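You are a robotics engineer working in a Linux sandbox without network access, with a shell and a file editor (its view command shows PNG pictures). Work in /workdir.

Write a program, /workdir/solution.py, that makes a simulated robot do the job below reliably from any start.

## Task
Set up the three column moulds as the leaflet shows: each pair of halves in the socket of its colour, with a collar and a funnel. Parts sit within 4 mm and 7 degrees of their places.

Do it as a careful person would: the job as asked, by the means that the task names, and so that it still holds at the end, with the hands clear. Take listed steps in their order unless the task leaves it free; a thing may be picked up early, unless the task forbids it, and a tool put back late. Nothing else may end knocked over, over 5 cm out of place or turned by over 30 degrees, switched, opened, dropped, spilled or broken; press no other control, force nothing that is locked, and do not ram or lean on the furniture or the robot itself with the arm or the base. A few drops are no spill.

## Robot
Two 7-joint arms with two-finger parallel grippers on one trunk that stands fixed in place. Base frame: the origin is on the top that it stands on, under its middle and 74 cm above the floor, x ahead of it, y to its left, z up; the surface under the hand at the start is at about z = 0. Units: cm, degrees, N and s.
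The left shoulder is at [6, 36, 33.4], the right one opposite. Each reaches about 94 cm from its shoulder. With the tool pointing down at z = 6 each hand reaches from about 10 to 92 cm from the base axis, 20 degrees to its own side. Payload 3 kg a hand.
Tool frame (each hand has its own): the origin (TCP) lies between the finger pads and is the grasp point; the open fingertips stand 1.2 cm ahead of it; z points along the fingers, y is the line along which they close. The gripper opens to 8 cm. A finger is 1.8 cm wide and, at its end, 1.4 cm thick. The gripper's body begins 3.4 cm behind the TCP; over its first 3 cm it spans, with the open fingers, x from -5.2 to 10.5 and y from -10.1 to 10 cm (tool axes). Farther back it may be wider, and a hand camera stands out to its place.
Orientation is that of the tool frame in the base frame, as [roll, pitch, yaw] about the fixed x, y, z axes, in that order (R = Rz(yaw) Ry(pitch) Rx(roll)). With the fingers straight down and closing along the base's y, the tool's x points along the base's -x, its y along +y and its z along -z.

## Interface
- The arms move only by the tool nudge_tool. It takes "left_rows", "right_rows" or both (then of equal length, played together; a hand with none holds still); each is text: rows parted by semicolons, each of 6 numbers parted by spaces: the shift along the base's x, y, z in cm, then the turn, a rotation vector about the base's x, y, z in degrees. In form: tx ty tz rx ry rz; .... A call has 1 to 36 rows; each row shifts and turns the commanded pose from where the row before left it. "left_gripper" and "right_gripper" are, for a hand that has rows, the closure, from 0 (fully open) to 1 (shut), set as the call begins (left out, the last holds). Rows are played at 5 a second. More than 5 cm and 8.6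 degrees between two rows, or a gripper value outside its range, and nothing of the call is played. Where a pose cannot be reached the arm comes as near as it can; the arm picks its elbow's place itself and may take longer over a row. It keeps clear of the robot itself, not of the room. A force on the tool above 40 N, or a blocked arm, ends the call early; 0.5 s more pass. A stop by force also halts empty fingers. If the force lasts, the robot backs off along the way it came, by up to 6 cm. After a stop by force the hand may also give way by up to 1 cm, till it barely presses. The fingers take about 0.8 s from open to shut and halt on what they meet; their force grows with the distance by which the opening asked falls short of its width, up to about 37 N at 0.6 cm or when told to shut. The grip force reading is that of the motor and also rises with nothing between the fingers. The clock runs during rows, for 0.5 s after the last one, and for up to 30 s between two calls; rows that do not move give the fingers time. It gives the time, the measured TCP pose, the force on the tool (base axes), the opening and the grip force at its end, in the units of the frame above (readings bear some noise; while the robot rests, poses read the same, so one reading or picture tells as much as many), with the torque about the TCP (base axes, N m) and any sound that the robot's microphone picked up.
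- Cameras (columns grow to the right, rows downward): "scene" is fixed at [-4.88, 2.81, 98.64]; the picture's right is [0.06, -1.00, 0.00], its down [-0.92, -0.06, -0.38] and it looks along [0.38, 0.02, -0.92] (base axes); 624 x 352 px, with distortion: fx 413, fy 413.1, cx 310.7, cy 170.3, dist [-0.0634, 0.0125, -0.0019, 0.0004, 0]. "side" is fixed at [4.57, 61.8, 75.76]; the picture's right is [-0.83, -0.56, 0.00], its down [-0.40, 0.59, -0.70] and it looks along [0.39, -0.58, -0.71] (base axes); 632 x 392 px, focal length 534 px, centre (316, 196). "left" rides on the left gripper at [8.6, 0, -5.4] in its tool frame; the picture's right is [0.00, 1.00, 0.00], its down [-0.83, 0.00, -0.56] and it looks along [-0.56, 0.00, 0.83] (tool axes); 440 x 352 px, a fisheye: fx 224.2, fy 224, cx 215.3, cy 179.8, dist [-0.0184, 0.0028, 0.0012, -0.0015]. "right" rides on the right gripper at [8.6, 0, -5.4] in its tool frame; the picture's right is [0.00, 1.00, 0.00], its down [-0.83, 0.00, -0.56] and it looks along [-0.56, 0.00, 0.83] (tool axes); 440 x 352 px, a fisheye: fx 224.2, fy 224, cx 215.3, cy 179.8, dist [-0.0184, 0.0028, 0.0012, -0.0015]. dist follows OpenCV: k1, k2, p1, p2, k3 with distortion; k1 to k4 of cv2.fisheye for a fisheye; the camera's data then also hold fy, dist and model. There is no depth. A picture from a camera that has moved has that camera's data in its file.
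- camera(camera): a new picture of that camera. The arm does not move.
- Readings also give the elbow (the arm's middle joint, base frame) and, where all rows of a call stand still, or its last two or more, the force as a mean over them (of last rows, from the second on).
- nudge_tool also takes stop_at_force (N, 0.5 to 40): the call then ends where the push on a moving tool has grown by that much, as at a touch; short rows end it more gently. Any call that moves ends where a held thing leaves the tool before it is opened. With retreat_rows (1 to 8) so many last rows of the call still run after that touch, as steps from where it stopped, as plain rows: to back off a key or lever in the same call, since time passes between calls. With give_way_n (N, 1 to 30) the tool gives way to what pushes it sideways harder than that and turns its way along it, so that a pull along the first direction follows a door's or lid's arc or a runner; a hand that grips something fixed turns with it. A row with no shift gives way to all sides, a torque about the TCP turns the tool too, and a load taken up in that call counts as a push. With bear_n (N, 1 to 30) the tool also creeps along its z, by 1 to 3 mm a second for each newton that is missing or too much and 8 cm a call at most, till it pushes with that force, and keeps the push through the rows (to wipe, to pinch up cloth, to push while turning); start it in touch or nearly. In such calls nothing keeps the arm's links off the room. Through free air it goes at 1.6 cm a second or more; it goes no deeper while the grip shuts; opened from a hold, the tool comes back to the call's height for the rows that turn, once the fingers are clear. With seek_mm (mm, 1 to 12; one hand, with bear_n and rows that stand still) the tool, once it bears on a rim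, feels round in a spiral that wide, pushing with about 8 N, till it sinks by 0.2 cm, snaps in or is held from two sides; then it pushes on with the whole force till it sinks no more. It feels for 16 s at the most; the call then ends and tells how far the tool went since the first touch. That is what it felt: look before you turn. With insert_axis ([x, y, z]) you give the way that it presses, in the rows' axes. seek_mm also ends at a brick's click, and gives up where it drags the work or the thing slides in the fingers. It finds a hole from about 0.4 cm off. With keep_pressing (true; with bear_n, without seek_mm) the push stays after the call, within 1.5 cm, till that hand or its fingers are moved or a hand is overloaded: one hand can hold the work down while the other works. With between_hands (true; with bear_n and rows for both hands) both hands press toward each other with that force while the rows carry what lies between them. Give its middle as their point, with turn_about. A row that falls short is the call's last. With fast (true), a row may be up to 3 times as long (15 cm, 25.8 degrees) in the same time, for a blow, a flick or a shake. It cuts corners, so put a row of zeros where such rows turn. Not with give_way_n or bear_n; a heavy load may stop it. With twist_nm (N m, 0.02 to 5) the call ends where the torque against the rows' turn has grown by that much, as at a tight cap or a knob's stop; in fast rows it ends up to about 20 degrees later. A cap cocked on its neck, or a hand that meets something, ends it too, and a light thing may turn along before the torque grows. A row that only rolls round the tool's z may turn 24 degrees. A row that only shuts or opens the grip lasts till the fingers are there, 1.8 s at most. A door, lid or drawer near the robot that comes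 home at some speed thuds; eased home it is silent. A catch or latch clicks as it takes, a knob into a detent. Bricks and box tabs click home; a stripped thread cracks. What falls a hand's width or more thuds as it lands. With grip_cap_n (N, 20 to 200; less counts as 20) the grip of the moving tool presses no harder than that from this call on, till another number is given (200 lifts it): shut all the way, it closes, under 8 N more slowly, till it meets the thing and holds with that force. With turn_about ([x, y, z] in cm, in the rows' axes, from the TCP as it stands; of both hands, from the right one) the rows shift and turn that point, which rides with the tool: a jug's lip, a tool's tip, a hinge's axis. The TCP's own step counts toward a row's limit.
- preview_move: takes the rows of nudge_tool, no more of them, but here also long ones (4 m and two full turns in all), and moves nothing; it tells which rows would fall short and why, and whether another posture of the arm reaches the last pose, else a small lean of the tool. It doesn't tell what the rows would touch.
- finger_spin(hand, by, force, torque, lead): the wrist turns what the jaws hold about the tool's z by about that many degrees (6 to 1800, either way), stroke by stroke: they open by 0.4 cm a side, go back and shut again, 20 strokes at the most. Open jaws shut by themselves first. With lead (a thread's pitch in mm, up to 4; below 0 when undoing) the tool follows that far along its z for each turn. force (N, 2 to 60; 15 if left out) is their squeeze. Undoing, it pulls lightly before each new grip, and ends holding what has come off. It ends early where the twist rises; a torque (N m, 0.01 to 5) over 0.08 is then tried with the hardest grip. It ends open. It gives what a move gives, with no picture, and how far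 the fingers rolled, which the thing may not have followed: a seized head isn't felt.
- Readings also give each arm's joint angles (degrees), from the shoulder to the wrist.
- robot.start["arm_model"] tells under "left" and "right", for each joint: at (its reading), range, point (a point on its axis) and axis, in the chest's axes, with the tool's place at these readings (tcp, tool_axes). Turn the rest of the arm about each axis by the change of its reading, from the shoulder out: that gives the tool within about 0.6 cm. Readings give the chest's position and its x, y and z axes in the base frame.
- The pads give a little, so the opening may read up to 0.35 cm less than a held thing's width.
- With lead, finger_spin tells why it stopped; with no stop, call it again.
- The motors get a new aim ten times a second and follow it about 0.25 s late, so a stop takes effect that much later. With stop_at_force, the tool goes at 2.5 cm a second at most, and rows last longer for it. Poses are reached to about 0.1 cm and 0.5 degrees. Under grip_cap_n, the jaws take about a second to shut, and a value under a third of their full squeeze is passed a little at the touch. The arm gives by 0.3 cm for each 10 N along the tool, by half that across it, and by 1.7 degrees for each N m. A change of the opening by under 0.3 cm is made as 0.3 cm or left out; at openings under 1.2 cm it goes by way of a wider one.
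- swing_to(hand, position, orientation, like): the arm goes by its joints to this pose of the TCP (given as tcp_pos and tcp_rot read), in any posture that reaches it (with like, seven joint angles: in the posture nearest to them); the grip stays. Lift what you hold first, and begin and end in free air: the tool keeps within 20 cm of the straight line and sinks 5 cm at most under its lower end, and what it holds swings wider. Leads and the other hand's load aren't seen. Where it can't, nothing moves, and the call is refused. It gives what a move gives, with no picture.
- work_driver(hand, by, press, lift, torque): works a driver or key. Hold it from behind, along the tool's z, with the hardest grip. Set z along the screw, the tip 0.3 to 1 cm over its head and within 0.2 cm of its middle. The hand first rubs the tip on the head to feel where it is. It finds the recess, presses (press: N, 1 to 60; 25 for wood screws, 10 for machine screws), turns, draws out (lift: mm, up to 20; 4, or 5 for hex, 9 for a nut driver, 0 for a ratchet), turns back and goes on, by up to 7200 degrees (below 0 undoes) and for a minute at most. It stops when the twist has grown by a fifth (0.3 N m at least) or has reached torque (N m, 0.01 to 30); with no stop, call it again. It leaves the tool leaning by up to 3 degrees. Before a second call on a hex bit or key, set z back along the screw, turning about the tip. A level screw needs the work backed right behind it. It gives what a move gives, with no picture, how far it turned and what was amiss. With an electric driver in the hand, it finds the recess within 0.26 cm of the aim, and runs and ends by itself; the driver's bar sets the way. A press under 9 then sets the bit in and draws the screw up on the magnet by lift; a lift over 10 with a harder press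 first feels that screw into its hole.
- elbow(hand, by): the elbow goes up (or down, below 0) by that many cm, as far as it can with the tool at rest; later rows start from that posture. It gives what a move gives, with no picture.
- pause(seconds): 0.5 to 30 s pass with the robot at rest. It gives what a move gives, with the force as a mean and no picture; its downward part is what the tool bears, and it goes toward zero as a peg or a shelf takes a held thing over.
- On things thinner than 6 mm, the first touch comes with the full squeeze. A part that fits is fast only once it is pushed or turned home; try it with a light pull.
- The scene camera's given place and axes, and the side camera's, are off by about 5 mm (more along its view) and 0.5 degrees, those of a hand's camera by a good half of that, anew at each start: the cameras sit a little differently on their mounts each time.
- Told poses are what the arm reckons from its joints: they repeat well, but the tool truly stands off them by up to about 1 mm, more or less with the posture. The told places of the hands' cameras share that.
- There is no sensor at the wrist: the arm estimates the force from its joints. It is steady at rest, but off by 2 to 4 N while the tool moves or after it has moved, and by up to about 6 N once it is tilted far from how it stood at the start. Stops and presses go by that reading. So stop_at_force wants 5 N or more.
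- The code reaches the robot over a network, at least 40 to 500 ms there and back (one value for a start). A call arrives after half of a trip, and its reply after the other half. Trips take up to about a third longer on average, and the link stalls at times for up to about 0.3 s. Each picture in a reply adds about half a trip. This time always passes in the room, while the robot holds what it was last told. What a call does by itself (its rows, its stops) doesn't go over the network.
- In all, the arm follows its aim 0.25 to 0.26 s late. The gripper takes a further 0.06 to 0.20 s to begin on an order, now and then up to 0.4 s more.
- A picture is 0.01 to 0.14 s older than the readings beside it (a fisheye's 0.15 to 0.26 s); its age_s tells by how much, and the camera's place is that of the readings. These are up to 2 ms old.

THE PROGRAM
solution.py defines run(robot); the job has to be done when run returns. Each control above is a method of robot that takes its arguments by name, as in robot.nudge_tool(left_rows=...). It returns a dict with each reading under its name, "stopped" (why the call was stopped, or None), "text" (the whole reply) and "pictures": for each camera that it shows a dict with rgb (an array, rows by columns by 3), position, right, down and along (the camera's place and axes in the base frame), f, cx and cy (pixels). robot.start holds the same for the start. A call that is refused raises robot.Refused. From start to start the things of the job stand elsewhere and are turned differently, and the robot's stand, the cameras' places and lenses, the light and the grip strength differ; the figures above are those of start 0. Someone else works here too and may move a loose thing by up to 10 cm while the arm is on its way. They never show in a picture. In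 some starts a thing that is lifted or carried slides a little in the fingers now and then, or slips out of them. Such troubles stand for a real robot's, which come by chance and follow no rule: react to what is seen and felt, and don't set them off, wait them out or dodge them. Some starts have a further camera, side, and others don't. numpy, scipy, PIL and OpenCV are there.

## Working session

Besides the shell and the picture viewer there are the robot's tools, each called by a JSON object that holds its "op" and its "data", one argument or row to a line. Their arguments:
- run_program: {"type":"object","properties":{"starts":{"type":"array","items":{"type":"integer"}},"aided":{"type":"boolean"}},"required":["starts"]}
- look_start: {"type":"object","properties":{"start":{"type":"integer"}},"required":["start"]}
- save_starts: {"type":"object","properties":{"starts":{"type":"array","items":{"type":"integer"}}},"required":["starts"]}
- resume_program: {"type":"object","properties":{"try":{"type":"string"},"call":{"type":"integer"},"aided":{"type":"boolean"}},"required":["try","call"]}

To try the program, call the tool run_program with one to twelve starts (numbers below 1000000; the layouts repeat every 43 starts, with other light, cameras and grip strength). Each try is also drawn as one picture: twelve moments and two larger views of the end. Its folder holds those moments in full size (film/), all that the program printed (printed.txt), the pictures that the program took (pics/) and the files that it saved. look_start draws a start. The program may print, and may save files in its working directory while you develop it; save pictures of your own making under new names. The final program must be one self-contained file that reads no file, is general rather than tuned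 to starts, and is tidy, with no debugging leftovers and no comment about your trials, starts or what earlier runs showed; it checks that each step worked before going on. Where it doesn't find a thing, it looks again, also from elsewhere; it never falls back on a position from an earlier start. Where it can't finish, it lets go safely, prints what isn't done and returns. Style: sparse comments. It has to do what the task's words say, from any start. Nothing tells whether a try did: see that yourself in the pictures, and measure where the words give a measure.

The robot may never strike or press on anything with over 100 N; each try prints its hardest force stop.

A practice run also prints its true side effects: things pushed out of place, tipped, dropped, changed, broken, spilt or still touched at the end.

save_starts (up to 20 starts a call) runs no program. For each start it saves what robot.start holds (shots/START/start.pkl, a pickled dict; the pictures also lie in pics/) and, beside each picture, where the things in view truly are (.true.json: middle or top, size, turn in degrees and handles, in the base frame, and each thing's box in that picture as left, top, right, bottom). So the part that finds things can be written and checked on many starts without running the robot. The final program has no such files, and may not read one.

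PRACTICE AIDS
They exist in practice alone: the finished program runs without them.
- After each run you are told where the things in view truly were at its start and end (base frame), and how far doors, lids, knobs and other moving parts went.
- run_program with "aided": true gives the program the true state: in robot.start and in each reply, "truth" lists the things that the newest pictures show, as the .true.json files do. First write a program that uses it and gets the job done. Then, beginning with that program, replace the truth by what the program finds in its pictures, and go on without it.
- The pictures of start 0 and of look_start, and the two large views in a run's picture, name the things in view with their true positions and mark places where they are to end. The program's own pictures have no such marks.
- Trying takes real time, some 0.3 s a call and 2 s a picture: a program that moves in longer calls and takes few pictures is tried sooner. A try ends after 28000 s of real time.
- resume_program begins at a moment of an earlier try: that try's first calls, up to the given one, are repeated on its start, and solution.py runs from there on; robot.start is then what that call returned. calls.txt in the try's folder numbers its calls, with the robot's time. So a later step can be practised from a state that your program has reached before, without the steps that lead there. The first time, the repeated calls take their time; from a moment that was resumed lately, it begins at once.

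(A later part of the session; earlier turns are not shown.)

```bash
cd /workdir; ls; wc -l src/*.py; cat dev/build.sh; free -m
```

```text
__pycache__
dev
pics
runs
shots
solution.py
src
start0
tmp
  134 src/a_head.py
  215 src/b_arm.py
  109 src/c_things.py
   76 src/e_body.py
  113 src/f_shapes.py
  130 src/g_view.py
   91 src/h_fit.py
  231 src/i_search.py
  167 src/j_world.py
  181 src/k_plan.py
  383 src/l_job.py
 1830 total
cd /workdir; cat src/*.py > solution.py; [ "$1" = final ] || cat dev/log.py $1 >> solution.py; python -m py_compile solution.py && wc -l solution.py
               total        used        free      shared  buff/cache   available
Mem:            3984         270        3805          13          65        3714
Swap:              0           0           0
```

```bash
cd /workdir; cat src/a_head.py src/b_arm.py
```

```text
"""Sets up three column moulds: the pairs of halves in their sockets, then the collars, then the funnels.

Lengths are in cm, angles in degrees, poses are 4 x 4 matrices in the base frame.
"""
import heapq
import itertools
from collections import Counter, namedtuple

import cv2
import numpy as np
from scipy.ndimage import uniform_filter
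from scipy.spatial.transform import Rotation

HANDS = ("left", "right")
COLOURS = ("green", "yellow", "purple")


class Setback(Exception):
    """A step did not work out; it is worth looking again and retrying."""


# ---------------------------------------------------------------- geometry

def pose(shift=(0, 0, 0), turn=(0, 0, 0)):
    shift, turn = np.broadcast_arrays(np.asarray(shift, float), np.asarray(turn, float))
    T = np.zeros(shift.shape[:-1] + (4, 4))
    R = Rotation.from_rotvec(np.radians(turn).reshape(-1, 3)).as_matrix()
    T[..., :3, :3], T[..., :3, 3], T[..., 3, 3] = R.reshape(shift.shape + (3,)), shift, 1
    return T


def spin(axis, angle):
    return pose(turn=np.multiply.outer(angle, np.eye(3)["xyz".index(axis)]))


def raised(T, height):
    return pose((0, 0, height)) @ T


def apply(T, points):
    return points @ np.swapaxes(T[..., :3, :3], -1, -2) + T[..., None, :3, 3]


def unit(v):
    return v / (np.linalg.norm(v, axis=-1, keepdims=True) + 1e-12)


def difference(A, B):
    """The shift and the turn (base axes) that take A to B."""
    R = B[..., :3, :3] @ np.swapaxes(A[..., :3, :3], -1, -2)
    turn = Rotation.from_matrix(R.reshape(-1, 3, 3)).as_rotvec(degrees=True).reshape(R.shape[:-1])
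    return B[..., :3, 3] - A[..., :3, 3], turn


def apart(A, B):
    shift, turn = difference(A, B)
    return np.linalg.norm(shift, axis=-1), np.linalg.norm(turn, axis=-1)


def displaced(T, shift, turn=(0, 0, 0)):
    """T shifted, and turned about its own origin, in base axes."""
    out = pose(turn=turn) @ T
    out[..., :3, 3] = T[..., :3, 3]
    return pose(shift) @ out


def line(A, B, step=3.0):
    shift, turn = difference(A, B)
    count = int(max(np.linalg.norm(shift), np.linalg.norm(turn) / 3) / step) + 1
    t = np.arange(1, count + 1)[:, None] / count
    return list(displaced(A, t * shift, t * turn))


def lean_of(T):
    """Angle between the z axis of T and the vertical."""
    return np.degrees(np.arccos(np.clip(abs(T[..., 2, 2]), 0, 1)))


def levelled(T):
    up = T[:3, 2] * np.sign(T[2, 2])
    return displaced(T, (0, 0, 0), unit(np.cross(up, (0, 0, 1))) * lean_of(T))


def grid(*axes):
    return np.array(list(itertools.product(*(np.atleast_1d(axis) for axis in axes))), float)


def box(x, y, z, frame=np.eye(4)):
    """A box from its ranges, as (pose, half sizes)."""
    ranges = np.array([r if isinstance(r, tuple) else (-r, r) for r in (x, y, z)], float)
    return frame @ pose(ranges.mean(1)), np.ptp(ranges, axis=1) / 2


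def placed(T, boxes):
    return [(T @ frame, half) for frame, half in boxes]


def stacked(boxes):
    return np.array([b[0] for b in boxes]), np.array([b[1] for b in boxes])


def box_gap(first, second):
    """Least separation between two sets of boxes; below zero where they overlap."""
    if not first or not second:
        return np.inf
    (A, a), (B, b) = stacked(first), stacked(second)
    local = np.abs(np.einsum("jkl,ijk->ijl", B[:, :3, :3], A[:, None, :3, 3] - B[:, :3, 3]))
    rough = (local - b).max(2) - np.linalg.norm(a, axis=1)[:, None]
    i, j = np.nonzero(rough < 4)
    if not len(i):
        return rough.min()
    Ra, Rb = np.swapaxes(A[i, :3, :3], 1, 2), np.swapaxes(B[j, :3, :3], 1, 2)
    axes = np.concatenate([Ra, Rb, unit(np.cross(Ra[:, :, None], Rb[:, None]).reshape(-1, 9, 3))], 1)
    span = np.abs(np.einsum("nak,nk->na", axes, A[i, :3, 3] - B[j, :3, 3]))
    for R, half in ((Ra, a[i]), (Rb, b[j])):
        span -= (np.abs(axes @ np.swapaxes(R, 1, 2)) * half[:, None]).sum(2)
    span[np.linalg.norm(axes, axis=2) < 0.9] = -np.inf
    return span.max(1).min()


def point_gap(points, boxes):
    """Distance from each point to the nearest of the boxes."""
    out = np.full(points.shape[:-1], np.inf)
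    for frame, half in boxes:
        d = np.abs((points - frame[:3, 3]) @ frame[:3, :3]) - half
        out = np.minimum(out, np.linalg.norm(np.maximum(d, 0), axis=-1))
    return out


def height_range(boxes):
    frames, half = stacked(boxes)
    reach = (np.abs(frames[:, 2, :3]) * half).sum(1)
    return (frames[:, 2, 3] - reach).min(), (frames[:, 2, 3] + reach).max()


# ---------------------------------------------------------------- the arms

DOWN = spin("y", 180)
JOINT_LOW = np.array([-164, -99, -164, 6, -164, -33, -209.0])
JOINT_HIGH = np.array([164, 99, 164, 174, 164, 179, 119.0])
JOINT_SIGN = np.array([1, 1, 1, -1, 1, -1, 1.0])
JOINT_ZERO = np.array([0, 0, 0, 0, 0, 180, 0.0])
JOINT_WEIGHT = np.array([1, 1, 0.8, 0.8, 0.5, 0.5, 0.3])
LINKS = ((0, 33.4, 0), (0, 0, -90), (0, 31.6, 90), (8.25, 0, 90), (-8.25, 38.4, -90), (0, 0, 90), (8.8, 20.7, 90))
# The left arm is the mirror image of the right one.
ROOT = {"right": pose((6, -36, 0)), "left": pose((6, 36, 0)) @ np.diag([1, -1, 1, 1.0])}
FLANGE = {"right": np.diag([-1, -1, 1, 1.0]), "left": np.diag([-1, 1, 1, 1.0])}
PARK = np.array([18, -45, -72, 124, -42, 60, 0.0])
MAST = [box((-10, 5.2), 5.2, (0, 6)), box((-12, 7.3), 3, (6, 11.3)), box((-25, 2), 4, (60, 110)),
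        box((-3, 1.6), 1.4, (0, 55), pose((0, 0, 10.5), (0, -13, 0)))]
FEET = [box((-10, 13.5), (y - 8, y + 8), (0, 30)) for y in (-36, 36)] + [box((-10, 9.5), 7, (0, 30))]

# Capsules round the links: (link, one end, other end, radius).
CAPSULES = (
    (0, (0, 0, -30), (0, 0, -22), 7), (0, (0, 0, -18), (0, -2, -8), 5.7), (0, (0, -8.3, 0), (0, 6.8, 0), 6.2),
    (0, (0, -3, -9), (0, -6, -3), 5.7), (1, (0, -3, 6), (0, -9, 3), 5.7), (1, (0, -10, 2), (0, -21, 0), 5.7),
    (2, (0, 0, -9), (5, 4, -3), 5.7), (2, (8.25, -6, 0), (8.25, 6, 0), 5.8), (3, (-4, 4, 4), (-8.25, 10, 0), 5.7),
    (4, (0, 0, -27), (0, 1, -20), 5.7), (4, (0, 6, -18), (0, 9.5, -5), 3.6), (4, (0, 0, 0), (0, 8, 0), 5.2),
    (5, (4, 0, 0), (8.8, -2, 0), 4.7), (5, (8.8, 1, 0), (8.8, 4.5, 0), 4.7), (6, (0, 0, -15), (0, 0, -12), 4.5),
    (6, (0, -7.2, -6.4), (0, 7.2, -6.4), 3.4), (6, (0, -7.2, -9.5), (0, 7.2, -9.5), 3.4),
    (6, (5, 0, -9), (9.3, 0, -6.4), 2.6), (6, (0, -3.5, -0.6), (0, 3.5, -0.6), 1.9))
BALL_LINK, BALL_AT, BALL_RADIUS = map(np.array, zip(*[
    (index, np.r_[p, 1], radius) for index, a, b, radius in CAPSULES
    for p in np.linspace(a, b, int(1.3 * np.linalg.norm(np.subtract(a, b)) / radius) + 2)]))
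FOREARM = (BALL_LINK == 4) & (BALL_AT[:, 2] < -15)
MAY_MEET = (np.outer(BALL_LINK == 0, BALL_LINK >= 4) | np.outer(BALL_LINK <= 2, BALL_LINK >= 5)
            | np.outer(FOREARM, BALL_LINK == 6))
LIMB = (BALL_LINK > 0) & (BALL_LINK < 6)
HAND_BODY = [box(3.2, 10.2, (-13, -3.4)), box((3, 8), 1.5, (-12, -6.6)),
             box(2.2, 2.3, (-2.6, 0), pose((8.6, 0, -5.4), (0, -34, 0)))]


def finger_boxes(opening):
    sides = spin("z", np.array([0, 180]))
    return [box(width, (opening / 2, opening / 2 + thick), z, side) for side in sides
            for width, thick, z in ((0.9, 1.4, (-0.6, 1.2)), (1.05, 2.1, (-2, -0.6)), (1.05, 2.7, (-3.4, -2)))]


def link(index, angle):
    a, d, twist = LINKS[index]
    ct, st, c, s = np.cos(np.radians(twist)), np.sin(np.radians(twist)), np.cos(angle), np.sin(angle)
    T = np.zeros(np.shape(angle) + (4, 4))
    T[..., 0, 0], T[..., 0, 1], T[..., 0, 3] = c, -s, a
    T[..., 1, 0], T[..., 1, 1], T[..., 1, 2], T[..., 1, 3] = s * ct, c * ct, -st, -d * st
    T[..., 2, 0], T[..., 2, 1], T[..., 2, 2], T[..., 2, 3] = s * st, c * st, ct, d * ct
    T[..., 3, 3] = 1
    return T


def link_frames(hand, q):
    """The frames of the seven links; the last is the tool's."""
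    angles = np.radians(q * JOINT_SIGN + JOINT_ZERO)
    frames = list(itertools.accumulate((link(i, angles[..., i]) for i in range(7)), np.matmul, initial=ROOT[hand]))
    return np.stack(frames[1:7] + [frames[7] @ FLANGE[hand]], -3)


def tool_at(hand, q):
    return link_frames(hand, q)[..., 6, :, :]


def balls(hand, q):
    return np.einsum("...nij,nj->...ni", link_frames(hand, q)[..., BALL_LINK, :3, :], BALL_AT)


def ball_gaps(A, B):
    square = (A * A).sum(-1)[..., None] + (B * B).sum(-1)[..., None, :] - 2 * A @ np.swapaxes(B, -1, -2)
    return np.sqrt(np.abs(square)) - BALL_RADIUS[:, None] - BALL_RADIUS


def joint_margin(q):
    stretched = q[..., 3] - 32
    return np.minimum(np.minimum(q - JOINT_LOW, JOINT_HIGH - q).min(-1), stretched)


def postures(hand, T):
    """Postures that put the tool at T, solved in closed form for a range of angles of the last joint."""
    q7 = np.arange(JOINT_LOW[6] + 2, JOINT_HIGH[6], 2.0)
    wrist = np.linalg.inv(ROOT[hand]) @ T @ FLANGE[hand] @ np.linalg.inv(link(6, np.radians(q7)))
    shoulder = np.einsum("nji,nj->ni", wrist[:, :3, :3], (0, 0, LINKS[0][1]) - wrist[:, :3, 3])
    offset, upper, fore = LINKS[3][0], LINKS[2][1], LINKS[4][1]
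    a, b = np.hypot(upper, offset), np.hypot(fore, offset)
    found = []
    with np.errstate(invalid="ignore"):
        t4 = (np.arccos((a * a + b * b - (shoulder ** 2).sum(1)) / (2 * a * b))
              - np.pi - np.arctan2(offset, upper) - np.arctan2(offset, fore))
        across, along = (np.einsum("nji,j->ni", link(3, t4)[:, :3, :3], (-offset, 0, -upper))[:, :2] + (offset, -fore)).T
        for branch in (1, -1):
            t6 = np.arctan2(*shoulder.T[:2]) + branch * np.arccos(along / np.hypot(*shoulder.T[:2]))
            s = np.einsum("nij,nj->ni", link(5, t6)[:, :3, :3], shoulder) * np.sign(across)[:, None]
            t5 = np.arctan2(-s[:, 1], s[:, 0])
            R = wrist[:, :3, :3] @ np.swapaxes((link(3, t4) @ link(4, t5) @ link(5, t6))[:, :3, :3], 1, 2)
            for k in (1, -1):
                t = np.c_[np.arctan2(k * R[:, 1, 2], k * R[:, 0, 2]), k * np.arccos(R[:, 2, 2]),
                          np.arctan2(k * R[:, 2, 1], -k * R[:, 2, 0]), t4, t5, t6]
                found.append(np.c_[((np.degrees(t) - JOINT_ZERO[:6]) * JOINT_SIGN[:6] + 180) % 360 - 180, q7])
        q = np.vstack(found)
        return q[joint_margin(q) > 0]


def follow(hand, q, T):
    """Brings the postures q to the nearby pose T with the least joint motion."""
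    mirror = np.linalg.det(ROOT[hand])
    for _ in range(3):
        frames = link_frames(hand, q)
        axes = frames[:, :, :3, 2] * JOINT_SIGN[:, None] * mirror
        arms = frames[:, 6:, :3, 3] - frames[:, :, :3, 3]
        Jt = np.concatenate([np.cross(axes, arms), 30 * axes], 2)
        shift, turn = difference(frames[:, 6], T)
        error = np.c_[shift, 30 * np.radians(turn)][..., None]
        q = q + np.degrees(Jt @ np.linalg.solve(np.swapaxes(Jt, 1, 2) @ Jt + 0.3 * np.eye(6), error))[..., 0]
    return q, apart(tool_at(hand, q), T)[0] < 0.1


def travel(q0, q1):
    return np.linalg.norm((q1 - q0) * JOINT_WEIGHT, axis=-1)


class Space:
    """What one arm has to keep clear of: itself, the other arm, the tall things, and all that lies below floor."""

    def __init__(self, hand, other_joints, tall, floor):
        self.hand, self.tall, self.floor = hand, tall, floor
        self.other = balls(HANDS[hand == "left"], other_joints)

    def robot_gap(self, B):
        own = ball_gaps(B, B)[:, MAY_MEET].min(1)
        mast = (point_gap(B, MAST) - BALL_RADIUS).min(1) + 1
        return np.min([own, mast, ball_gaps(B, self.other).min((1, 2))], 0)

    def room_gap(self, points, radii):
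        return (np.minimum(point_gap(points, self.tall), points[..., 2] - self.floor) - radii).min(1)

    def strain(self, q):
        """How awkward the postures are while the hand works low; infinite where they are ruled out."""
        B = balls(self.hand, q)
        margin, robot, room = joint_margin(q), self.robot_gap(B), self.room_gap(B[:, LIMB], BALL_RADIUS[LIMB])
        cost = (np.maximum(12 - margin, 0) ** 2 / 15 + np.maximum(6 - robot, 0) ** 2 / 2
                + np.maximum(6 - room, 0) ** 2 / 3 + (abs(q[:, 2]) + abs(q[:, 4])) / 90)
        return np.where((margin > 1.5) & (robot > 1.2) & (room > 1), cost, np.inf)

    def entry(self, path, near):
        """(cost, posture at path[0]) for running along the path, coming from the posture near."""
        q = postures(self.hand, path[-1])
        if not len(q):
            return np.inf, None
        cost = self.strain(q)
        order = np.argsort(cost + travel(near, q) / 100)
        order = order[np.isfinite(cost[order])]
        order = np.r_[order[:10], order[10::max(len(order) // 20, 1)]]
        q, cost = q[order], cost[order]
        for T in [T for a, b in itertools.pairwise(path[::-1]) for T in line(a, b)]:
            if len(q):
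                q, reached = follow(self.hand, q, T)
                cost = np.maximum(cost, np.where(reached, self.strain(q), np.inf))
                q, cost = q[np.isfinite(cost)], cost[np.isfinite(cost)]
        if not len(q):
            return np.inf, None
        cost = cost + travel(near, q) / 100
        return cost.min(), q[cost.argmin()]

    def gaps(self, q, load):
        B, T = balls(self.hand, q), tool_at(self.hand, q)
        robot, room = self.robot_gap(B), self.room_gap(B[:, BALL_LINK > 0], BALL_RADIUS[BALL_LINK > 0])
        if len(load):
            points = apply(T, load)
            room = np.minimum(room, self.room_gap(points, 0))
            for body, radii in ((B[:, BALL_LINK < 5], BALL_RADIUS[BALL_LINK < 5]), (self.other[None], BALL_RADIUS)):
                spacing = np.linalg.norm(points[:, :, None] - body[:, None], axis=-1) - radii
                robot = np.minimum(robot, spacing.min((1, 2)))
            robot = np.minimum(robot, point_gap(points, MAST).min(1))
        return np.c_[robot, room, joint_margin(q), (T[:, 2, 2] < -0.3) * 9.0]

    def route(self, start, goal, load, rng):
        """Postures to pass, in straight joint moves, from start to goal; load: carried points in tool axes."""
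        wanted = np.array([4, 2.5, 2, 1.0])
        ends = np.array([start, goal])
        end_gaps = np.minimum(self.gaps(ends, load) - 0.3, wanted)

        def allowed(q):
            eased = end_gaps[:, None] + (travel(ends[:, None], q)[..., None] - 4).clip(0) / 8
            return (self.gaps(q, load) >= np.minimum(eased.min(0), wanted)).all(1)

        def free(a, b):
            q = np.linspace(a, b, int(travel(a, b) / 2) + 2)
            return allowed(q[::5]).all() and allowed(q).all()

        if free(start, goal):
            return [goal]
        lifted = []
        for q, away in itertools.product(ends, ((0, 0, 3), (2, 0, 2), (-1, 0, 3))):
            T = tool_at(self.hand, q)
            for step in range(1, 7):
                q = follow(self.hand, q[None], displaced(T, np.multiply(away, step)))[0][0]
                lifted.append(q)
        between = start + rng.random((600, 1)) * (goal - start)
        vias = np.vstack([lifted, between + rng.normal(size=(600, 7)) * rng.uniform(5, 45, (600, 1))])
        vias = vias[allowed(vias)]
        from_start, to_goal = [], []
        for via in vias[np.argsort(travel(start, vias) + travel(goal, vias))][:150]:
            out, back = free(start, via), free(via, goal)
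            if out and back:
                return [via, goal]
            for a, b in [(via, b) for b in to_goal[-6:] if out] + [(a, via) for a in from_start[-6:] if back]:
                if free(a, b):
                    return [a, b, goal]
            from_start += [via] * bool(out)
            to_goal += [via] * bool(back)
        return None
```

```bash
cd /workdir; cat src/c_things.py src/e_body.py
```

```text
# ---------------------------------------------------------------- the things

SOCKET_X = dict(zip(COLOURS, (-8.5, 0, 8.5)))
SOCKET_FLOOR, STAND_TOP = 1.2, 3.4
SEAT_HEIGHT = {"half": SOCKET_FLOOR + 5.5, "collar": SOCKET_FLOOR + 10, "funnel": SOCKET_FLOOR + 12}
LEAFLET_FACE = pose((0, -9.65, 0), (-28, 0, 0))


def disc(radius, z):
    return [box(radius, 0.42 * radius, z, spin("z", a)) for a in (0, 45, 90, 135)]


# A part's origin is its middle, a fixture's lies on the table. A half's groove faces its -y.
SOLIDS = {
    "half": [box(2.2, 0.9, (-5.5, 3.7)), box(2, (-0.9, 0.7), (3.7, 5.5))],
    "collar": [box(2.55, (1.7, 2.15), 0.8, spin("z", a)) for a in (0, 180)]
              + [box((2.1, 2.55), 2.15, 0.8, spin("z", a)) for a in (0, 180)],
    "funnel": disc(2.35, (0.5, 2.25)) + disc(1.75, (-0.7, 0.5)) + [box(0.65, 0.65, (-2.25, -0.7))],
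    "stand": [box(13, 5, (0, STAND_TOP))],
    "rack": [box(7.5, 8.5, (0, 2.8))],
    "tray": [box(7.5, 10, (0, 1.6))],
    "leaflet": [box(21, (0, 10), (0, 30), LEAFLET_FACE), box(90, (12, 40), (0, 150))],
}
EXTENT = {"half": (2.2, 0.9, 5.5), "collar": (2.55, 2.15, 0.8), "funnel": (2.35, 2.35, 2.25)}
TABLE = box(200, 200, (-10, 0))
CORNERS = np.array(list(itertools.product((-1, 1), repeat=3)))


class Thing:
    def __init__(self, kind, colour, T):
        self.kind, self.colour, self.T = kind, colour, T
        self.seat, self.score = None, 0

    def __str__(self):
        return f"{self.colour} half" if self.kind == "half" else self.kind

    def solids(self):
        return placed(self.T, SOLIDS[self.kind])


def solids_of(things):
    return [solid for thing in things for solid in thing.solids()]


def seats(kind, colour, stand):
    """The poses in which a part of this kind is in place on the column of this colour."""
    middle = stand.T @ pose((SOCKET_X[colour], 0, SEAT_HEIGHT[kind]))
    if kind == "half":
        return list(middle @ spin("z", np.array([0, 180])) @ pose((0, 0.9, 0)))
    if kind == "collar":
        return [middle @ spin("z", a) @ spin("x", b) for a in (0, 180) for b in (0, 180)]
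    return list(middle @ spin("z", np.arange(0, 360, 30)))


# ---------------------------------------------------------------- grasps

# tool: its pose in the part's frame; fits: whether the part can be seated from this grasp.
Grasp = namedtuple("Grasp", "cost tool width opening fits")
LEANS = (0, 10, -10, 20, -20, 30, -30, 40, -40, 50, -50)


def pinch(point, closing, lean):
    """Both tool poses that close along the level direction closing and lean about it."""
    return pose(point) @ spin("z", closing - 90) @ spin("y", lean) @ DOWN @ spin("z", np.array([0, 180]))


def tip_depth(lean):
    return 1.2 * np.cos(np.radians(lean)) + 0.9 * abs(np.sin(np.radians(lean)))


def half_grasps():
    for lean in LEANS:
        for y in (0.2, 0.55, 0.9):
            for cost, z, width in ((0, 3.2, 4.4), (1.5, 3.85 + tip_depth(lean), 4.0)):
                for tool in pinch((0, y, z), 0, lean):
                    yield Grasp(cost + y * 2 + abs(lean) / 12, tool, width, width + 1, True)
        for x in (1.5, -1.5):
            for cost, y, z, width in ((5, 0, 3.2, 1.8), (6.5, -0.1, 3.85 + tip_depth(lean), 1.6)):
                for tool in pinch((x, y, z), 90, lean):
                    yield Grasp(cost + abs(lean) / 12, tool, width, width + 1.1, True)
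    for lean in (45, 60, 90, -45, -60, -90):
        for y, z in itertools.product((0.5, 0.8, -0.5, -0.8), (2.6, 0)):
            for tool in pinch((0, y, z), 0, lean):
                yield Grasp(6, tool, 4.4, 5.4, z > 0)
    for lean, side, z in itertools.product((45, 60, 90), (1, -1), (2.5, 0)):
        for tool in pinch((1.7 * side, 0, z), 90, lean * side):
            yield Grasp(8, tool, 1.8, 3, False)


def collar_grasps():
    for lean, flip in itertools.product(LEANS, spin("x", np.array([0, 180]))):
        z = tip_depth(lean) - 0.6
        for closing, width in ((90, 4.3), (0, 5.1)):
            for cost, along, up in ((0, 0, 0), (1.5, 0, 0.5), (3, 1.1, 0), (3, -1.1, 0), (4, 1.1, 0.5), (4, -1.1, 0.5)):
                for tool in pinch((along * (closing == 90), along * (closing == 0), z + up), closing, lean):
                    yield Grasp(cost + abs(lean) / 8, flip @ tool, width, width + 0.9, True)
        for closing, wall in ((0, 2.325), (90, 1.925), (180, 2.325), (270, 1.925)):
            for tool in spin("z", closing) @ pinch((wall, 0, z), 0, lean):
                yield Grasp(5 + abs(lean) / 8, flip @ tool, 0.45, 1.4, False)


def funnel_grasps():
    for closing, lean in itertools.product(range(0, 180, 30), LEANS + (60, -60, 90, -90, 120, -120, 150, -150)):
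        for tool in pinch((0, 0, 1.7), closing, lean):
            yield Grasp(abs(lean) / 12, tool, 4.65, 5.7, abs(lean) <= 60)


GRASPS = {"half": list(half_grasps()), "collar": list(collar_grasps()), "funnel": list(funnel_grasps())}

# ---------------------------------------------------------------- moving

class Body:
    """The robot's controls, in terms of poses and postures."""

    def __init__(self, robot):
        self.robot, self.state = robot, robot.start
        self.rng = np.random.default_rng(0)

    def tool(self, hand):
        T = pose(self.state[hand + "_tcp_pos"])
        T[:3, :3] = Rotation.from_euler("xyz", self.state[hand + "_tcp_rot"], degrees=True).as_matrix()
        return T

    def joints(self, hand):
        return np.array(self.state[hand + "_joint angles"], float)

    def opening(self, hand):
        return self.state[hand + "_finger_gap"]

    def rows(self, hand, targets, step):
        path = [self.tool(hand)]
        for target in targets:
            path += line(path[-1], target, step)
        return [" ".join(f"{v:.4f}" for v in np.r_[difference(a, b)]) for a, b in itertools.pairwise(path)]

    def play(self, hand, rows, **options):
        """Plays the rows; tells why they were cut short, or None."""
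        for first in range(0, len(rows), 36):
            self.state = self.robot.nudge_tool(**{hand + "_rows": ";".join(rows[first:first + 36])}, **options)
            if self.state["stopped"]:
                return self.state["stopped"]
        return None

    def arrived(self, hand, target, within=0.6):
        distance, angle = apart(self.tool(hand), target)
        return distance < within and angle < 3

    def move(self, hand, *targets, step=2.5):
        stopped = self.play(hand, self.rows(hand, targets, step))
        if stopped or not self.arrived(hand, targets[-1]):
            raise Setback(f"the {hand} hand did not get there: {stopped or 'it fell short'}")

    def feel(self, hand, *targets, step=0.15, force=6):
        """Moves slowly, till a touch; tells whether there was one."""
        return bool(self.play(hand, self.rows(hand, targets, step), stop_at_force=force))

    def grip(self, hand, opening):
        self.play(hand, ["0 0 0 0 0 0"] * 3, **{hand + "_gripper": float(np.clip(1 - opening / 8, 0, 1))})

    def picture(self, hand):
        self.state = self.robot.pause(seconds=0.5)
        return self.robot.camera(camera=hand)["pictures"][hand]

    def hop(self, hand, q):
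        T = tool_at(hand, q)
        angles = Rotation.from_matrix(T[:3, :3]).as_euler("xyz", degrees=True)
        try:
            self.state = self.robot.swing_to(hand=hand, position=T[:3, 3].tolist(), orientation=angles.tolist(),
                                             like=q.tolist())
        except self.robot.Refused:
            self.move(hand, *tool_at(hand, np.linspace(self.joints(hand), q, 9)[1:]))
        if self.state["stopped"]:
            raise Setback(f"the {hand} arm was stopped: {self.state['stopped']}")

    def swing(self, hand, goal, space, load=()):
        """Goes to the posture goal by short joint moves."""
        routes = (space.route(self.joints(hand), goal, load, self.rng) for _ in range(3))
        route = next((route for route in routes if route), None)
        if route is None:
            raise Setback(f"no clear way for the {hand} arm")
        for via in route:
            start = self.joints(hand)
            for q in np.linspace(start, via, int(np.abs((via - start) * JOINT_WEIGHT).max() / 45) + 2)[1:]:
                self.hop(hand, q)
```

```bash
cd /workdir; cat src/f_shapes.py src/g_view.py src/h_fit.py
```

```text
# ---------------------------------------------------------------- what the things look like

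# Sample points along the edges, with their directions and the normals of the two faces that meet there.
Edges = namedtuple("Edges", "points tangents first second")
Mesh = namedtuple("Mesh", "quads edges skin skin_normals radius")


def ring(outline, z):
    return np.c_[outline, np.full(len(outline), z)]


def rectangle(x, y, at=(0, 0)):
    return np.array([(-x, -y), (x, -y), (x, y), (-x, y)]) + at


def loft(rings, spacing):
    """Quads between anticlockwise rings that run up the outside, and samples of their edges."""
    V = np.array(rings, float)
    W = np.roll(V, -1, 1)
    quads = np.stack([V[:-1], W[:-1], W[1:], V[1:]], 2)
    N = unit(np.cross(W[1:] - V[:-1], V[1:] - W[:-1]))
    samples = []
    for edges in ((V[1:-1], W[1:-1], N[:-1], N[1:]), (V[:-1], V[1:], np.roll(N, 1, 1), N)):
        for a, b, first, second in zip(*(e.reshape(-1, 3) for e in edges)):
            length = np.linalg.norm(b - a)
            count = max(round(length / spacing), 1)
            if length > 0.15 and first @ second < 0.9995:
                samples += [(a + (b - a) * (i + 0.5) / count, unit(b - a), first, second) for i in range(count)]
    return quads.reshape(-1, 4, 3), N.reshape(-1, 3), np.array(samples)


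def marking(outline, z, spacing):
    """The edges of something that shows on a level face."""
    samples = loft([ring(outline, z - 0.1), ring(outline, z), ring(outline * 0 + outline.mean(0), z)], spacing)[2]
    samples[:, 2] = 0
    return np.zeros((0, 4, 3)), np.zeros((0, 3)), samples


def mesh(*pieces):
    """Joins the pieces, and spreads points evenly over their skin."""
    quads, normals, samples = map(np.concatenate, zip(*pieces))
    area = np.cumsum(np.linalg.norm(np.cross(quads[:, 2] - quads[:, 0], quads[:, 3] - quads[:, 1]), axis=1))
    faces = np.searchsorted(area, np.linspace(0, area[-1], 402)[1:-1])
    u, v = np.random.default_rng(0).uniform(0.15, 0.85, (2, len(faces), 1))
    a, b, c, d = np.swapaxes(quads[faces], 0, 1)
    skin = (a + u * (b - a)) * (1 - v) + (d + u * (c - d)) * v
    return Mesh(quads, Edges(*np.swapaxes(samples, 0, 1)), skin, normals[faces], np.linalg.norm(quads, axis=-1).max())


def block(x, y, low, high, spacing):
    return loft([ring(rectangle(0, 0), low), ring(rectangle(x, y), low), ring(rectangle(x, y), high),
                 ring(rectangle(0, 0), high)], spacing)


def half_mesh(groove):
    def section(x, back, front=None):
        face = np.array([(-x, 0), *groove, (x, 0)]) - (0, 0.9)
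        rear = np.c_[face[::-1, 0], np.full(len(face), back)]
        if front is not None:
            face[:, 1] = front
        return np.vstack([face, rear])

    body, neck, seam = section(2.2, 0.9), section(2, 0.7), section(1.9, 0.62, 0.62)
    return mesh(loft([ring(seam, -5.5), ring(body, -5.5), ring(body, 3.7), ring(neck, 3.7), ring(neck, 5.5),
                      ring(seam, 5.5)], 0.4))


def circle(radius, angles):
    return radius * np.c_[np.cos(np.radians(angles)), np.sin(np.radians(angles))]


def collar_mesh():
    profile = ((0, 0), (0, -0.8), (0.41, -0.8), (0.41, 0.8), (0, 0.8), (0, 0))
    return mesh(loft([ring(rectangle(2.12 + out, 1.72 + out), z) for out, z in profile], 0.35))


FUNNEL_PROFILE = ((0.5, -1.5), (0.5, -2.25), (0.68, -2.25), (0.87, -1), (1.39, -1), (2.28, 0.6), (2.35, 2.25),
                  (2.15, 2.25), (2.1, 0.82), (0.55, -1), (0.5, -1.5))


def funnel_mesh():
    return mesh(loft([ring(circle(r, np.arange(0, 360, 15)), z) for r, z in FUNNEL_PROFILE], 0.4))


def stand_mesh():
    marks = [rectangle(2.425, 2.025, (x, 0)) for x in SOCKET_X.values()]
    marks += [rectangle(2.2, 0.55, (x, y)) for x in SOCKET_X.values() for y in (-3.65, 3.65)]
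    return mesh(block(13, 5, 0, STAND_TOP, 0.8), *(marking(outline, STAND_TOP, 0.8) for outline in marks))


def leaflet_mesh():
    quads, normals, samples = block(21, 0.05, 0, 30, 2)
    R = LEAFLET_FACE[:3, :3].T
    samples = samples @ R
    samples[:, 0] += LEAFLET_FACE[:3, 3]
    return mesh((apply(LEAFLET_FACE, quads), normals @ R, samples))


MESHES = {
    ("half", "green"): half_mesh(circle(1.04, np.linspace(180, 0, 9))),
    ("half", "yellow"): half_mesh([(-1.12, 0), (-0.56, 0.96), (0.56, 0.96), (1.12, 0)]),
    ("half", "purple"): half_mesh([(-1.38, 0), (0, 1.38), (1.38, 0)]),
    ("collar", None): collar_mesh(), ("funnel", None): funnel_mesh(), ("stand", None): stand_mesh(),
    ("rack", None): mesh(block(7.5, 8.5, 0, 2.8, 0.8)), ("tray", None): mesh(block(7.5, 10, 0, 1.6, 0.8)),
    ("leaflet", None): leaflet_mesh(),
}
CUBE = mesh(block(1, 1, -1, 1, 9))


def mesh_heights(part, T):
    heights = apply(T, MESHES[part.kind, part.colour].quads)[..., 2]
    return heights.min(), heights.max()

# ---------------------------------------------------------------- pictures

def sample(image, pixels):
    """The image at these places, interpolated."""
    flat = pixels.reshape(-1, 2).astype(np.float32)
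    padded = np.resize(flat, (len(flat) // 1000 + 1, 1000, 2)) if len(flat) else np.zeros((1, 1, 2), np.float32)
    values = cv2.remap(image, padded, None, cv2.INTER_LINEAR)
    return values.reshape((-1,) + image.shape[2:])[:len(flat)].reshape(pixels.shape[:-1] + image.shape[2:])


def ramp(value, low, high):
    return np.clip((value - low) / (high - low), 0, 1)


def colour_classes(rgb, table_pixels):
    """How much each pixel looks like each material, from 0 to 1."""
    rgb = cv2.GaussianBlur(rgb, (0, 0), 0.6)
    some = rgb[::4, ::4].reshape(-1, 3)
    grey = np.median(some[(some.min(1) > 0.72 * some.max(1)) & (some.min(1) > 0.15)], 0)
    R, G, B = np.moveaxis(rgb * (grey.mean() / grey), 2, 0)
    a, b = (R - G) / (R + G + B + 0.05), (R / 2 + G / 2 - B) / (R + G + B + 0.05)
    value = np.max([R, G, B], 0)
    plain = sample(np.dstack([value, np.hypot(a, b)]), table_pixels)
    plain = plain[plain[:, 1] < 0.05, 0]
    value = value / (np.median(plain) if len(plain) > 30 else grey.mean())
    classes = {
        "green": ramp(-a, 0.03, 0.08) * ramp(b, 0, 0.04),
        "yellow": ramp(b - 1.85 * a, 0.027, 0.06) * ramp(a, 0, 0.03) * ramp(b, 0.09, 0.13),
        "purple": ramp(a - 0.6 * b, 0.025, 0.06) * ramp(b, 0.06, 0.02) * ramp(a, 0, 0.015),
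        "funnel": ramp(a - 0.6 * b, 0.05, 0.1) * ramp(a, 0.11, 0.18)}
    uncoloured = 1 - np.max(list(classes.values()), 0)
    greyish = np.maximum(uncoloured, ramp(value, 0.4, 0.3) * 0.7)
    classes["dark"] = ramp(value, 0.9, 0.5) * greyish
    classes["collar"] = ramp(value, 1.05, 0.75) * greyish
    classes["wood"] = ramp(b, 0.06, 0.1) * ramp(a, 0.015, 0.035) * ramp(value, 0.5, 0.7) * uncoloured
    classes["white"] = ramp(value, 1.12, 1.3) * ramp(np.hypot(a, b), 0.08, 0.05)
    classes["table"] = ramp(np.hypot(a, b), 0.08, 0.055) * ramp(value, 0.45, 0.6) * ramp(value, 1.45, 1.3)
    return {name: image.astype(np.float32) for name, image in classes.items()}


class Eye:
    """Where a hand's camera sits in the tool frame."""

    def __init__(self, picture, tool):
        told = pose(picture["position"])
        told[:3, :3] = Rotation.from_matrix(np.array([picture[a] for a in ("right", "down", "along")]).T).as_matrix()
        self.T = np.linalg.solve(tool, told)


class View:
    def __init__(self, picture, eye, tool, opening):
        self.eye, self.tool = eye, tool
        self.focal, self.centre = np.array([picture["f"], picture["fy"]]), np.array([picture["cx"], picture["cy"]])
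        self.distortion = np.r_[picture["dist"][::-1], 1]
        self.rgb = picture["rgb"].astype(np.float32) / 255
        self.size = np.array(self.rgb.shape[1::-1])
        gripper = placed(tool, finger_boxes(opening) + [box(3.2, 10.2, (-13, -3.4))])
        self.gripper = np.concatenate([apply(frame, CUBE.quads * (half + 0.03)) for frame, half in gripper])
        table = self.project(np.mgrid[12:42:2, -44:45:2, 0:1].reshape(3, -1).T)
        self.likeness = colour_classes(self.rgb, table[self.shows(table)])

    @property
    def camera(self):
        return self.tool @ self.eye.T

    def cover(self, part):
        """Counts a held part as a piece of the gripper."""
        self.gripper = np.concatenate([self.gripper, apply(part.T, MESHES[part.kind, part.colour].quads)])

    def project(self, points):
        camera = self.camera
        local = (points - camera[:3, 3]) @ camera[:3, :3]
        r = np.hypot(local[..., 0], local[..., 1]) + 1e-9
        angle = np.arctan2(r, local[..., 2]).clip(0, 1.3)
        return local[..., :2] * (angle * np.polyval(self.distortion, angle ** 2) / r)[..., None] * self.focal + self.centre

    def shows(self, pixels, border=4):
        inside = ((pixels > border) & (pixels < self.size - 1 - border)).all(-1)
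        return inside & (np.linalg.norm(pixels - self.centre, axis=-1) < self.focal[0] - border)

    def hidden(self, points, things):
        """Which of the points lie behind the gripper or behind a face of the things."""
        origin = self.camera[:3, 3]
        rays = points - origin
        lengths = np.linalg.norm(rays, axis=1)
        rays = rays / lengths[:, None]
        groups = [self.gripper]
        for thing in things:
            shape, to = MESHES[thing.kind, thing.colour], thing.T[:3, 3] - origin
            if (np.linalg.norm(np.cross(rays, to), axis=1) < shape.radius).any():
                groups.append(apply(thing.T, shape.quads))
        Q = np.concatenate(groups) - origin
        N = np.cross(Q[:, 2] - Q[:, 0], Q[:, 3] - Q[:, 1])
        offset = (N * Q[:, 0]).sum(1)
        Q, N, offset = (a[offset < -1e-6] for a in (Q, N, offset))
        sides = np.cross(np.roll(Q, -1, 1), Q)
        i, j = np.nonzero((rays @ sides[:, 0].T >= -1e-9) & (rays @ sides[:, 2].T >= -1e-9))
        hit = (np.einsum("nk,nsk->ns", rays[i], sides[j][:, 1::2]) >= -1e-9).all(1)
        i, j = i[hit], j[hit]
        depth = offset[j] / np.minimum((rays[i] * N[j]).sum(1), -1e-12)
        return np.bincount(i, depth < lengths[i] - 0.12, len(points)) > 0


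def facing(edges, origins):
    """For cameras at origins (thing's axes): which edge points are on the outline, and which on a crease."""
    first, second = (origins @ N.T - (edges.points * N).sum(1) for N in (edges.first, edges.second))
    flat = ~edges.first.any(1)
    outline = ((first > 0) != (second > 0)) & ~flat
    crease = ((first > 0) | flat) & (second > 0) & ((edges.first * edges.second).sum(1) < 0.88)
    return outline, crease


Trace = namedtuple("Trace", "points pixels normals outline weight")


def trace(view, thing, things):
    """The edge points of the thing that the view shows, with their normals in the picture, pointing outward."""
    edges = MESHES[thing.kind, thing.colour].edges
    outline, crease = facing(edges, np.linalg.solve(thing.T, view.camera[:, 3])[:3])
    points = apply(thing.T, edges.points)
    pixels = view.project(points)
    keep = np.flatnonzero((outline | crease) & view.shows(pixels))
    keep = keep[~view.hidden(points[keep], [thing] + [t for t in things if t is not thing])]
    along, out = (view.project(points[keep] + 0.01 * v[keep] @ thing.T[:3, :3].T) - pixels[keep]
                  for v in (edges.tangents, edges.first + edges.second))
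    normals = unit(along)[:, ::-1] * (1, -1)
    normals *= np.where((normals * out).sum(1) < 0, -1, 1)[:, None]
    weight = np.minimum(np.linalg.norm(along, axis=1) * 20, 1)
    return Trace(edges.points[keep], pixels[keep], normals, outline[keep], weight)

# ---------------------------------------------------------------- fitting shapes to pictures

FREE, RESTING, UPRIGHT = (1, 1, 1, 15, 15, 15), (1, 1, 0.02, 0.15, 0.15, 4), (1, 1, 0.01, 0.01, 0.01, 4)


def find_edges(view, thing, seen, radius):
    """How far along each normal the picture's edge lies, and how much to trust it."""
    steps = np.arange(-radius - 2.5, radius + 2.6, 0.5)
    across = seen.pixels[:, None] + steps[:, None] * seen.normals[:, None]
    beside = (seen.normals[:, ::-1] * (1, -1))[:, None]
    profile = sample(view.rgb, np.stack([across - beside, across, across + beside])).mean(0)
    slope = np.linalg.norm(profile[:, 5:-1] - profile[:, 1:-5] + profile[:, 4:-2] - profile[:, 2:-4], axis=2)
    before, peak, after = slope[:, :-2], slope[:, 1:-1], slope[:, 2:]
    trust = np.clip((peak - 0.035) / 0.1, 0, 1) * (peak >= before) * (peak > after)
    if thing.kind in EXTENT:
        likeness = sample(view.likeness[thing.colour or thing.kind], across)
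        trust *= np.maximum(likeness[:, :-8], likeness[:, 2:-6]).clip(0.7 * bool(thing.seat))
    best = (trust * peak ** 0.5 * np.exp(-(steps[4:-4] / (radius + 0.5)) ** 2)).argmax(1)
    before, peak, after, trust = (a[np.arange(len(best)), best] for a in (before, peak, after, trust))
    return steps[4:-4][best] + 0.25 * np.clip((before - after) / np.minimum(before - 2 * peak + after, -1e-9), -1, 1), trust


def fit(thing, views, others, spread, radii=(4, 2.5, 1.5, 1.5), axes=np.eye(3), eye=None):
    """Moves the thing, and the eye if one is given, so that its edges lie on those in the views.

    spread: how far off its pose may be, as three shifts and three turns along the axes.
    """
    start, eye_start = thing.T, eye.T if eye else None
    basis = np.kron(np.eye(2), axes)
    prior = np.zeros((12, 12))
    prior[:6, :6] = basis @ np.diag(np.power(spread, -2.0)) @ basis.T
    prior[6:, 6:] = np.eye(6) * (4 if eye else 1e9)
    for radius in radii if views else ():
        rows, misses, weights = [], [], []
        for view in views:
            seen = trace(view, thing, others)
            miss, trust = find_edges(view, thing, seen, radius)
            points = apply(thing.T, seen.points)
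            pull = ((view.project(points[:, None] + 0.01 * np.eye(3)) - seen.pixels[:, None]) @ seen.normals[..., None])[..., 0] * 100
            turn = [np.radians(np.cross(points - T[:3, 3], pull)) for T in (thing.T, view.camera)]
            rows.append(np.c_[pull, turn[0], -pull @ view.tool[:3, :3], -turn[1] @ view.tool[:3, :3]])
            misses.append(miss)
            weights.append(trust * seen.weight * np.where(seen.outline | (thing.kind == "stand"), 1, 0.5))
        J, miss, weight = map(np.concatenate, (rows, misses, weights))
        drift = np.concatenate([*difference(start, thing.T), *(difference(eye_start, eye.T) if eye else [np.zeros(6)])])
        step = np.zeros(12)
        for scale in radius * np.array([1, 0.6, 0.4, 0.3]):
            w = weight / (1 + ((miss - J @ step) / scale) ** 2) ** 2 / max(radius / 2, 1) ** 2
            step = np.linalg.solve(J.T @ (J * w[:, None]) + prior, J.T @ (w * miss) - prior @ drift)
        thing.T = displaced(thing.T, step[:3], step[3:6])
        if eye:
            eye.T = displaced(eye.T, step[6:9], step[9:])


def agreement(thing, views, others):
    """The share of the thing's edges that the views bear out, and how many edge points that rests on."""
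    hits, total = 0, 1e-6
    for view in views:
        seen = trace(view, thing, others)
        miss, trust = find_edges(view, thing, seen, 1.5)
        weight = seen.weight * np.where(seen.outline | (thing.kind == "stand"), 1, 0.4)
        hits, total = hits + weight @ (trust * np.exp(-(miss / 1.1) ** 2)), total + weight.sum()
    return hits / (total + 5), total


def presence(part, views, others):
    """The share of the part's skin that shows in its colour; a half where the views show none of it."""
    shape, hits, total = MESHES[part.kind, part.colour], 2, 4
    points, normals = apply(part.T, shape.skin), shape.skin_normals @ part.T[:3, :3].T
    for view in views:
        shown = points[((unit(view.camera[:3, 3] - points) * normals).sum(1) > 0.25) & view.shows(view.project(points))]
        shown = shown[~view.hidden(shown, [part] + [t for t in others if t is not part])]
        hits, total = hits + sample(view.likeness[part.colour or part.kind], view.project(shown)).sum(), total + len(shown)
    return hits / total


def calibrate(eye, stand, views, others, rng):
    """Finds how a camera really sits, from its views of the stand from far and near; gives their agreement."""
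    told, seen, results = eye.T, stand.T, []
    for attempt in range(80):
        doubt = min(attempt, 1)
        eye.T = displaced(told, rng.normal(0, 0.4 * doubt, 3))
        stand.T = displaced(seen, rng.normal(0, 0.5 * doubt, 3) * (1, 1, 0))
        for radii in ((10, 8, 6, 4), (4, 3, 2, 1.5, 1.5)):
            fit(stand, views, others, UPRIGHT, radii, eye=eye)
        results.append((agreement(stand, views, others)[0], eye.T, stand.T))
        if results[-1][0] > 0.82:
            break
    score, eye.T, stand.T = max(results, key=lambda result: result[0])
    return score
```

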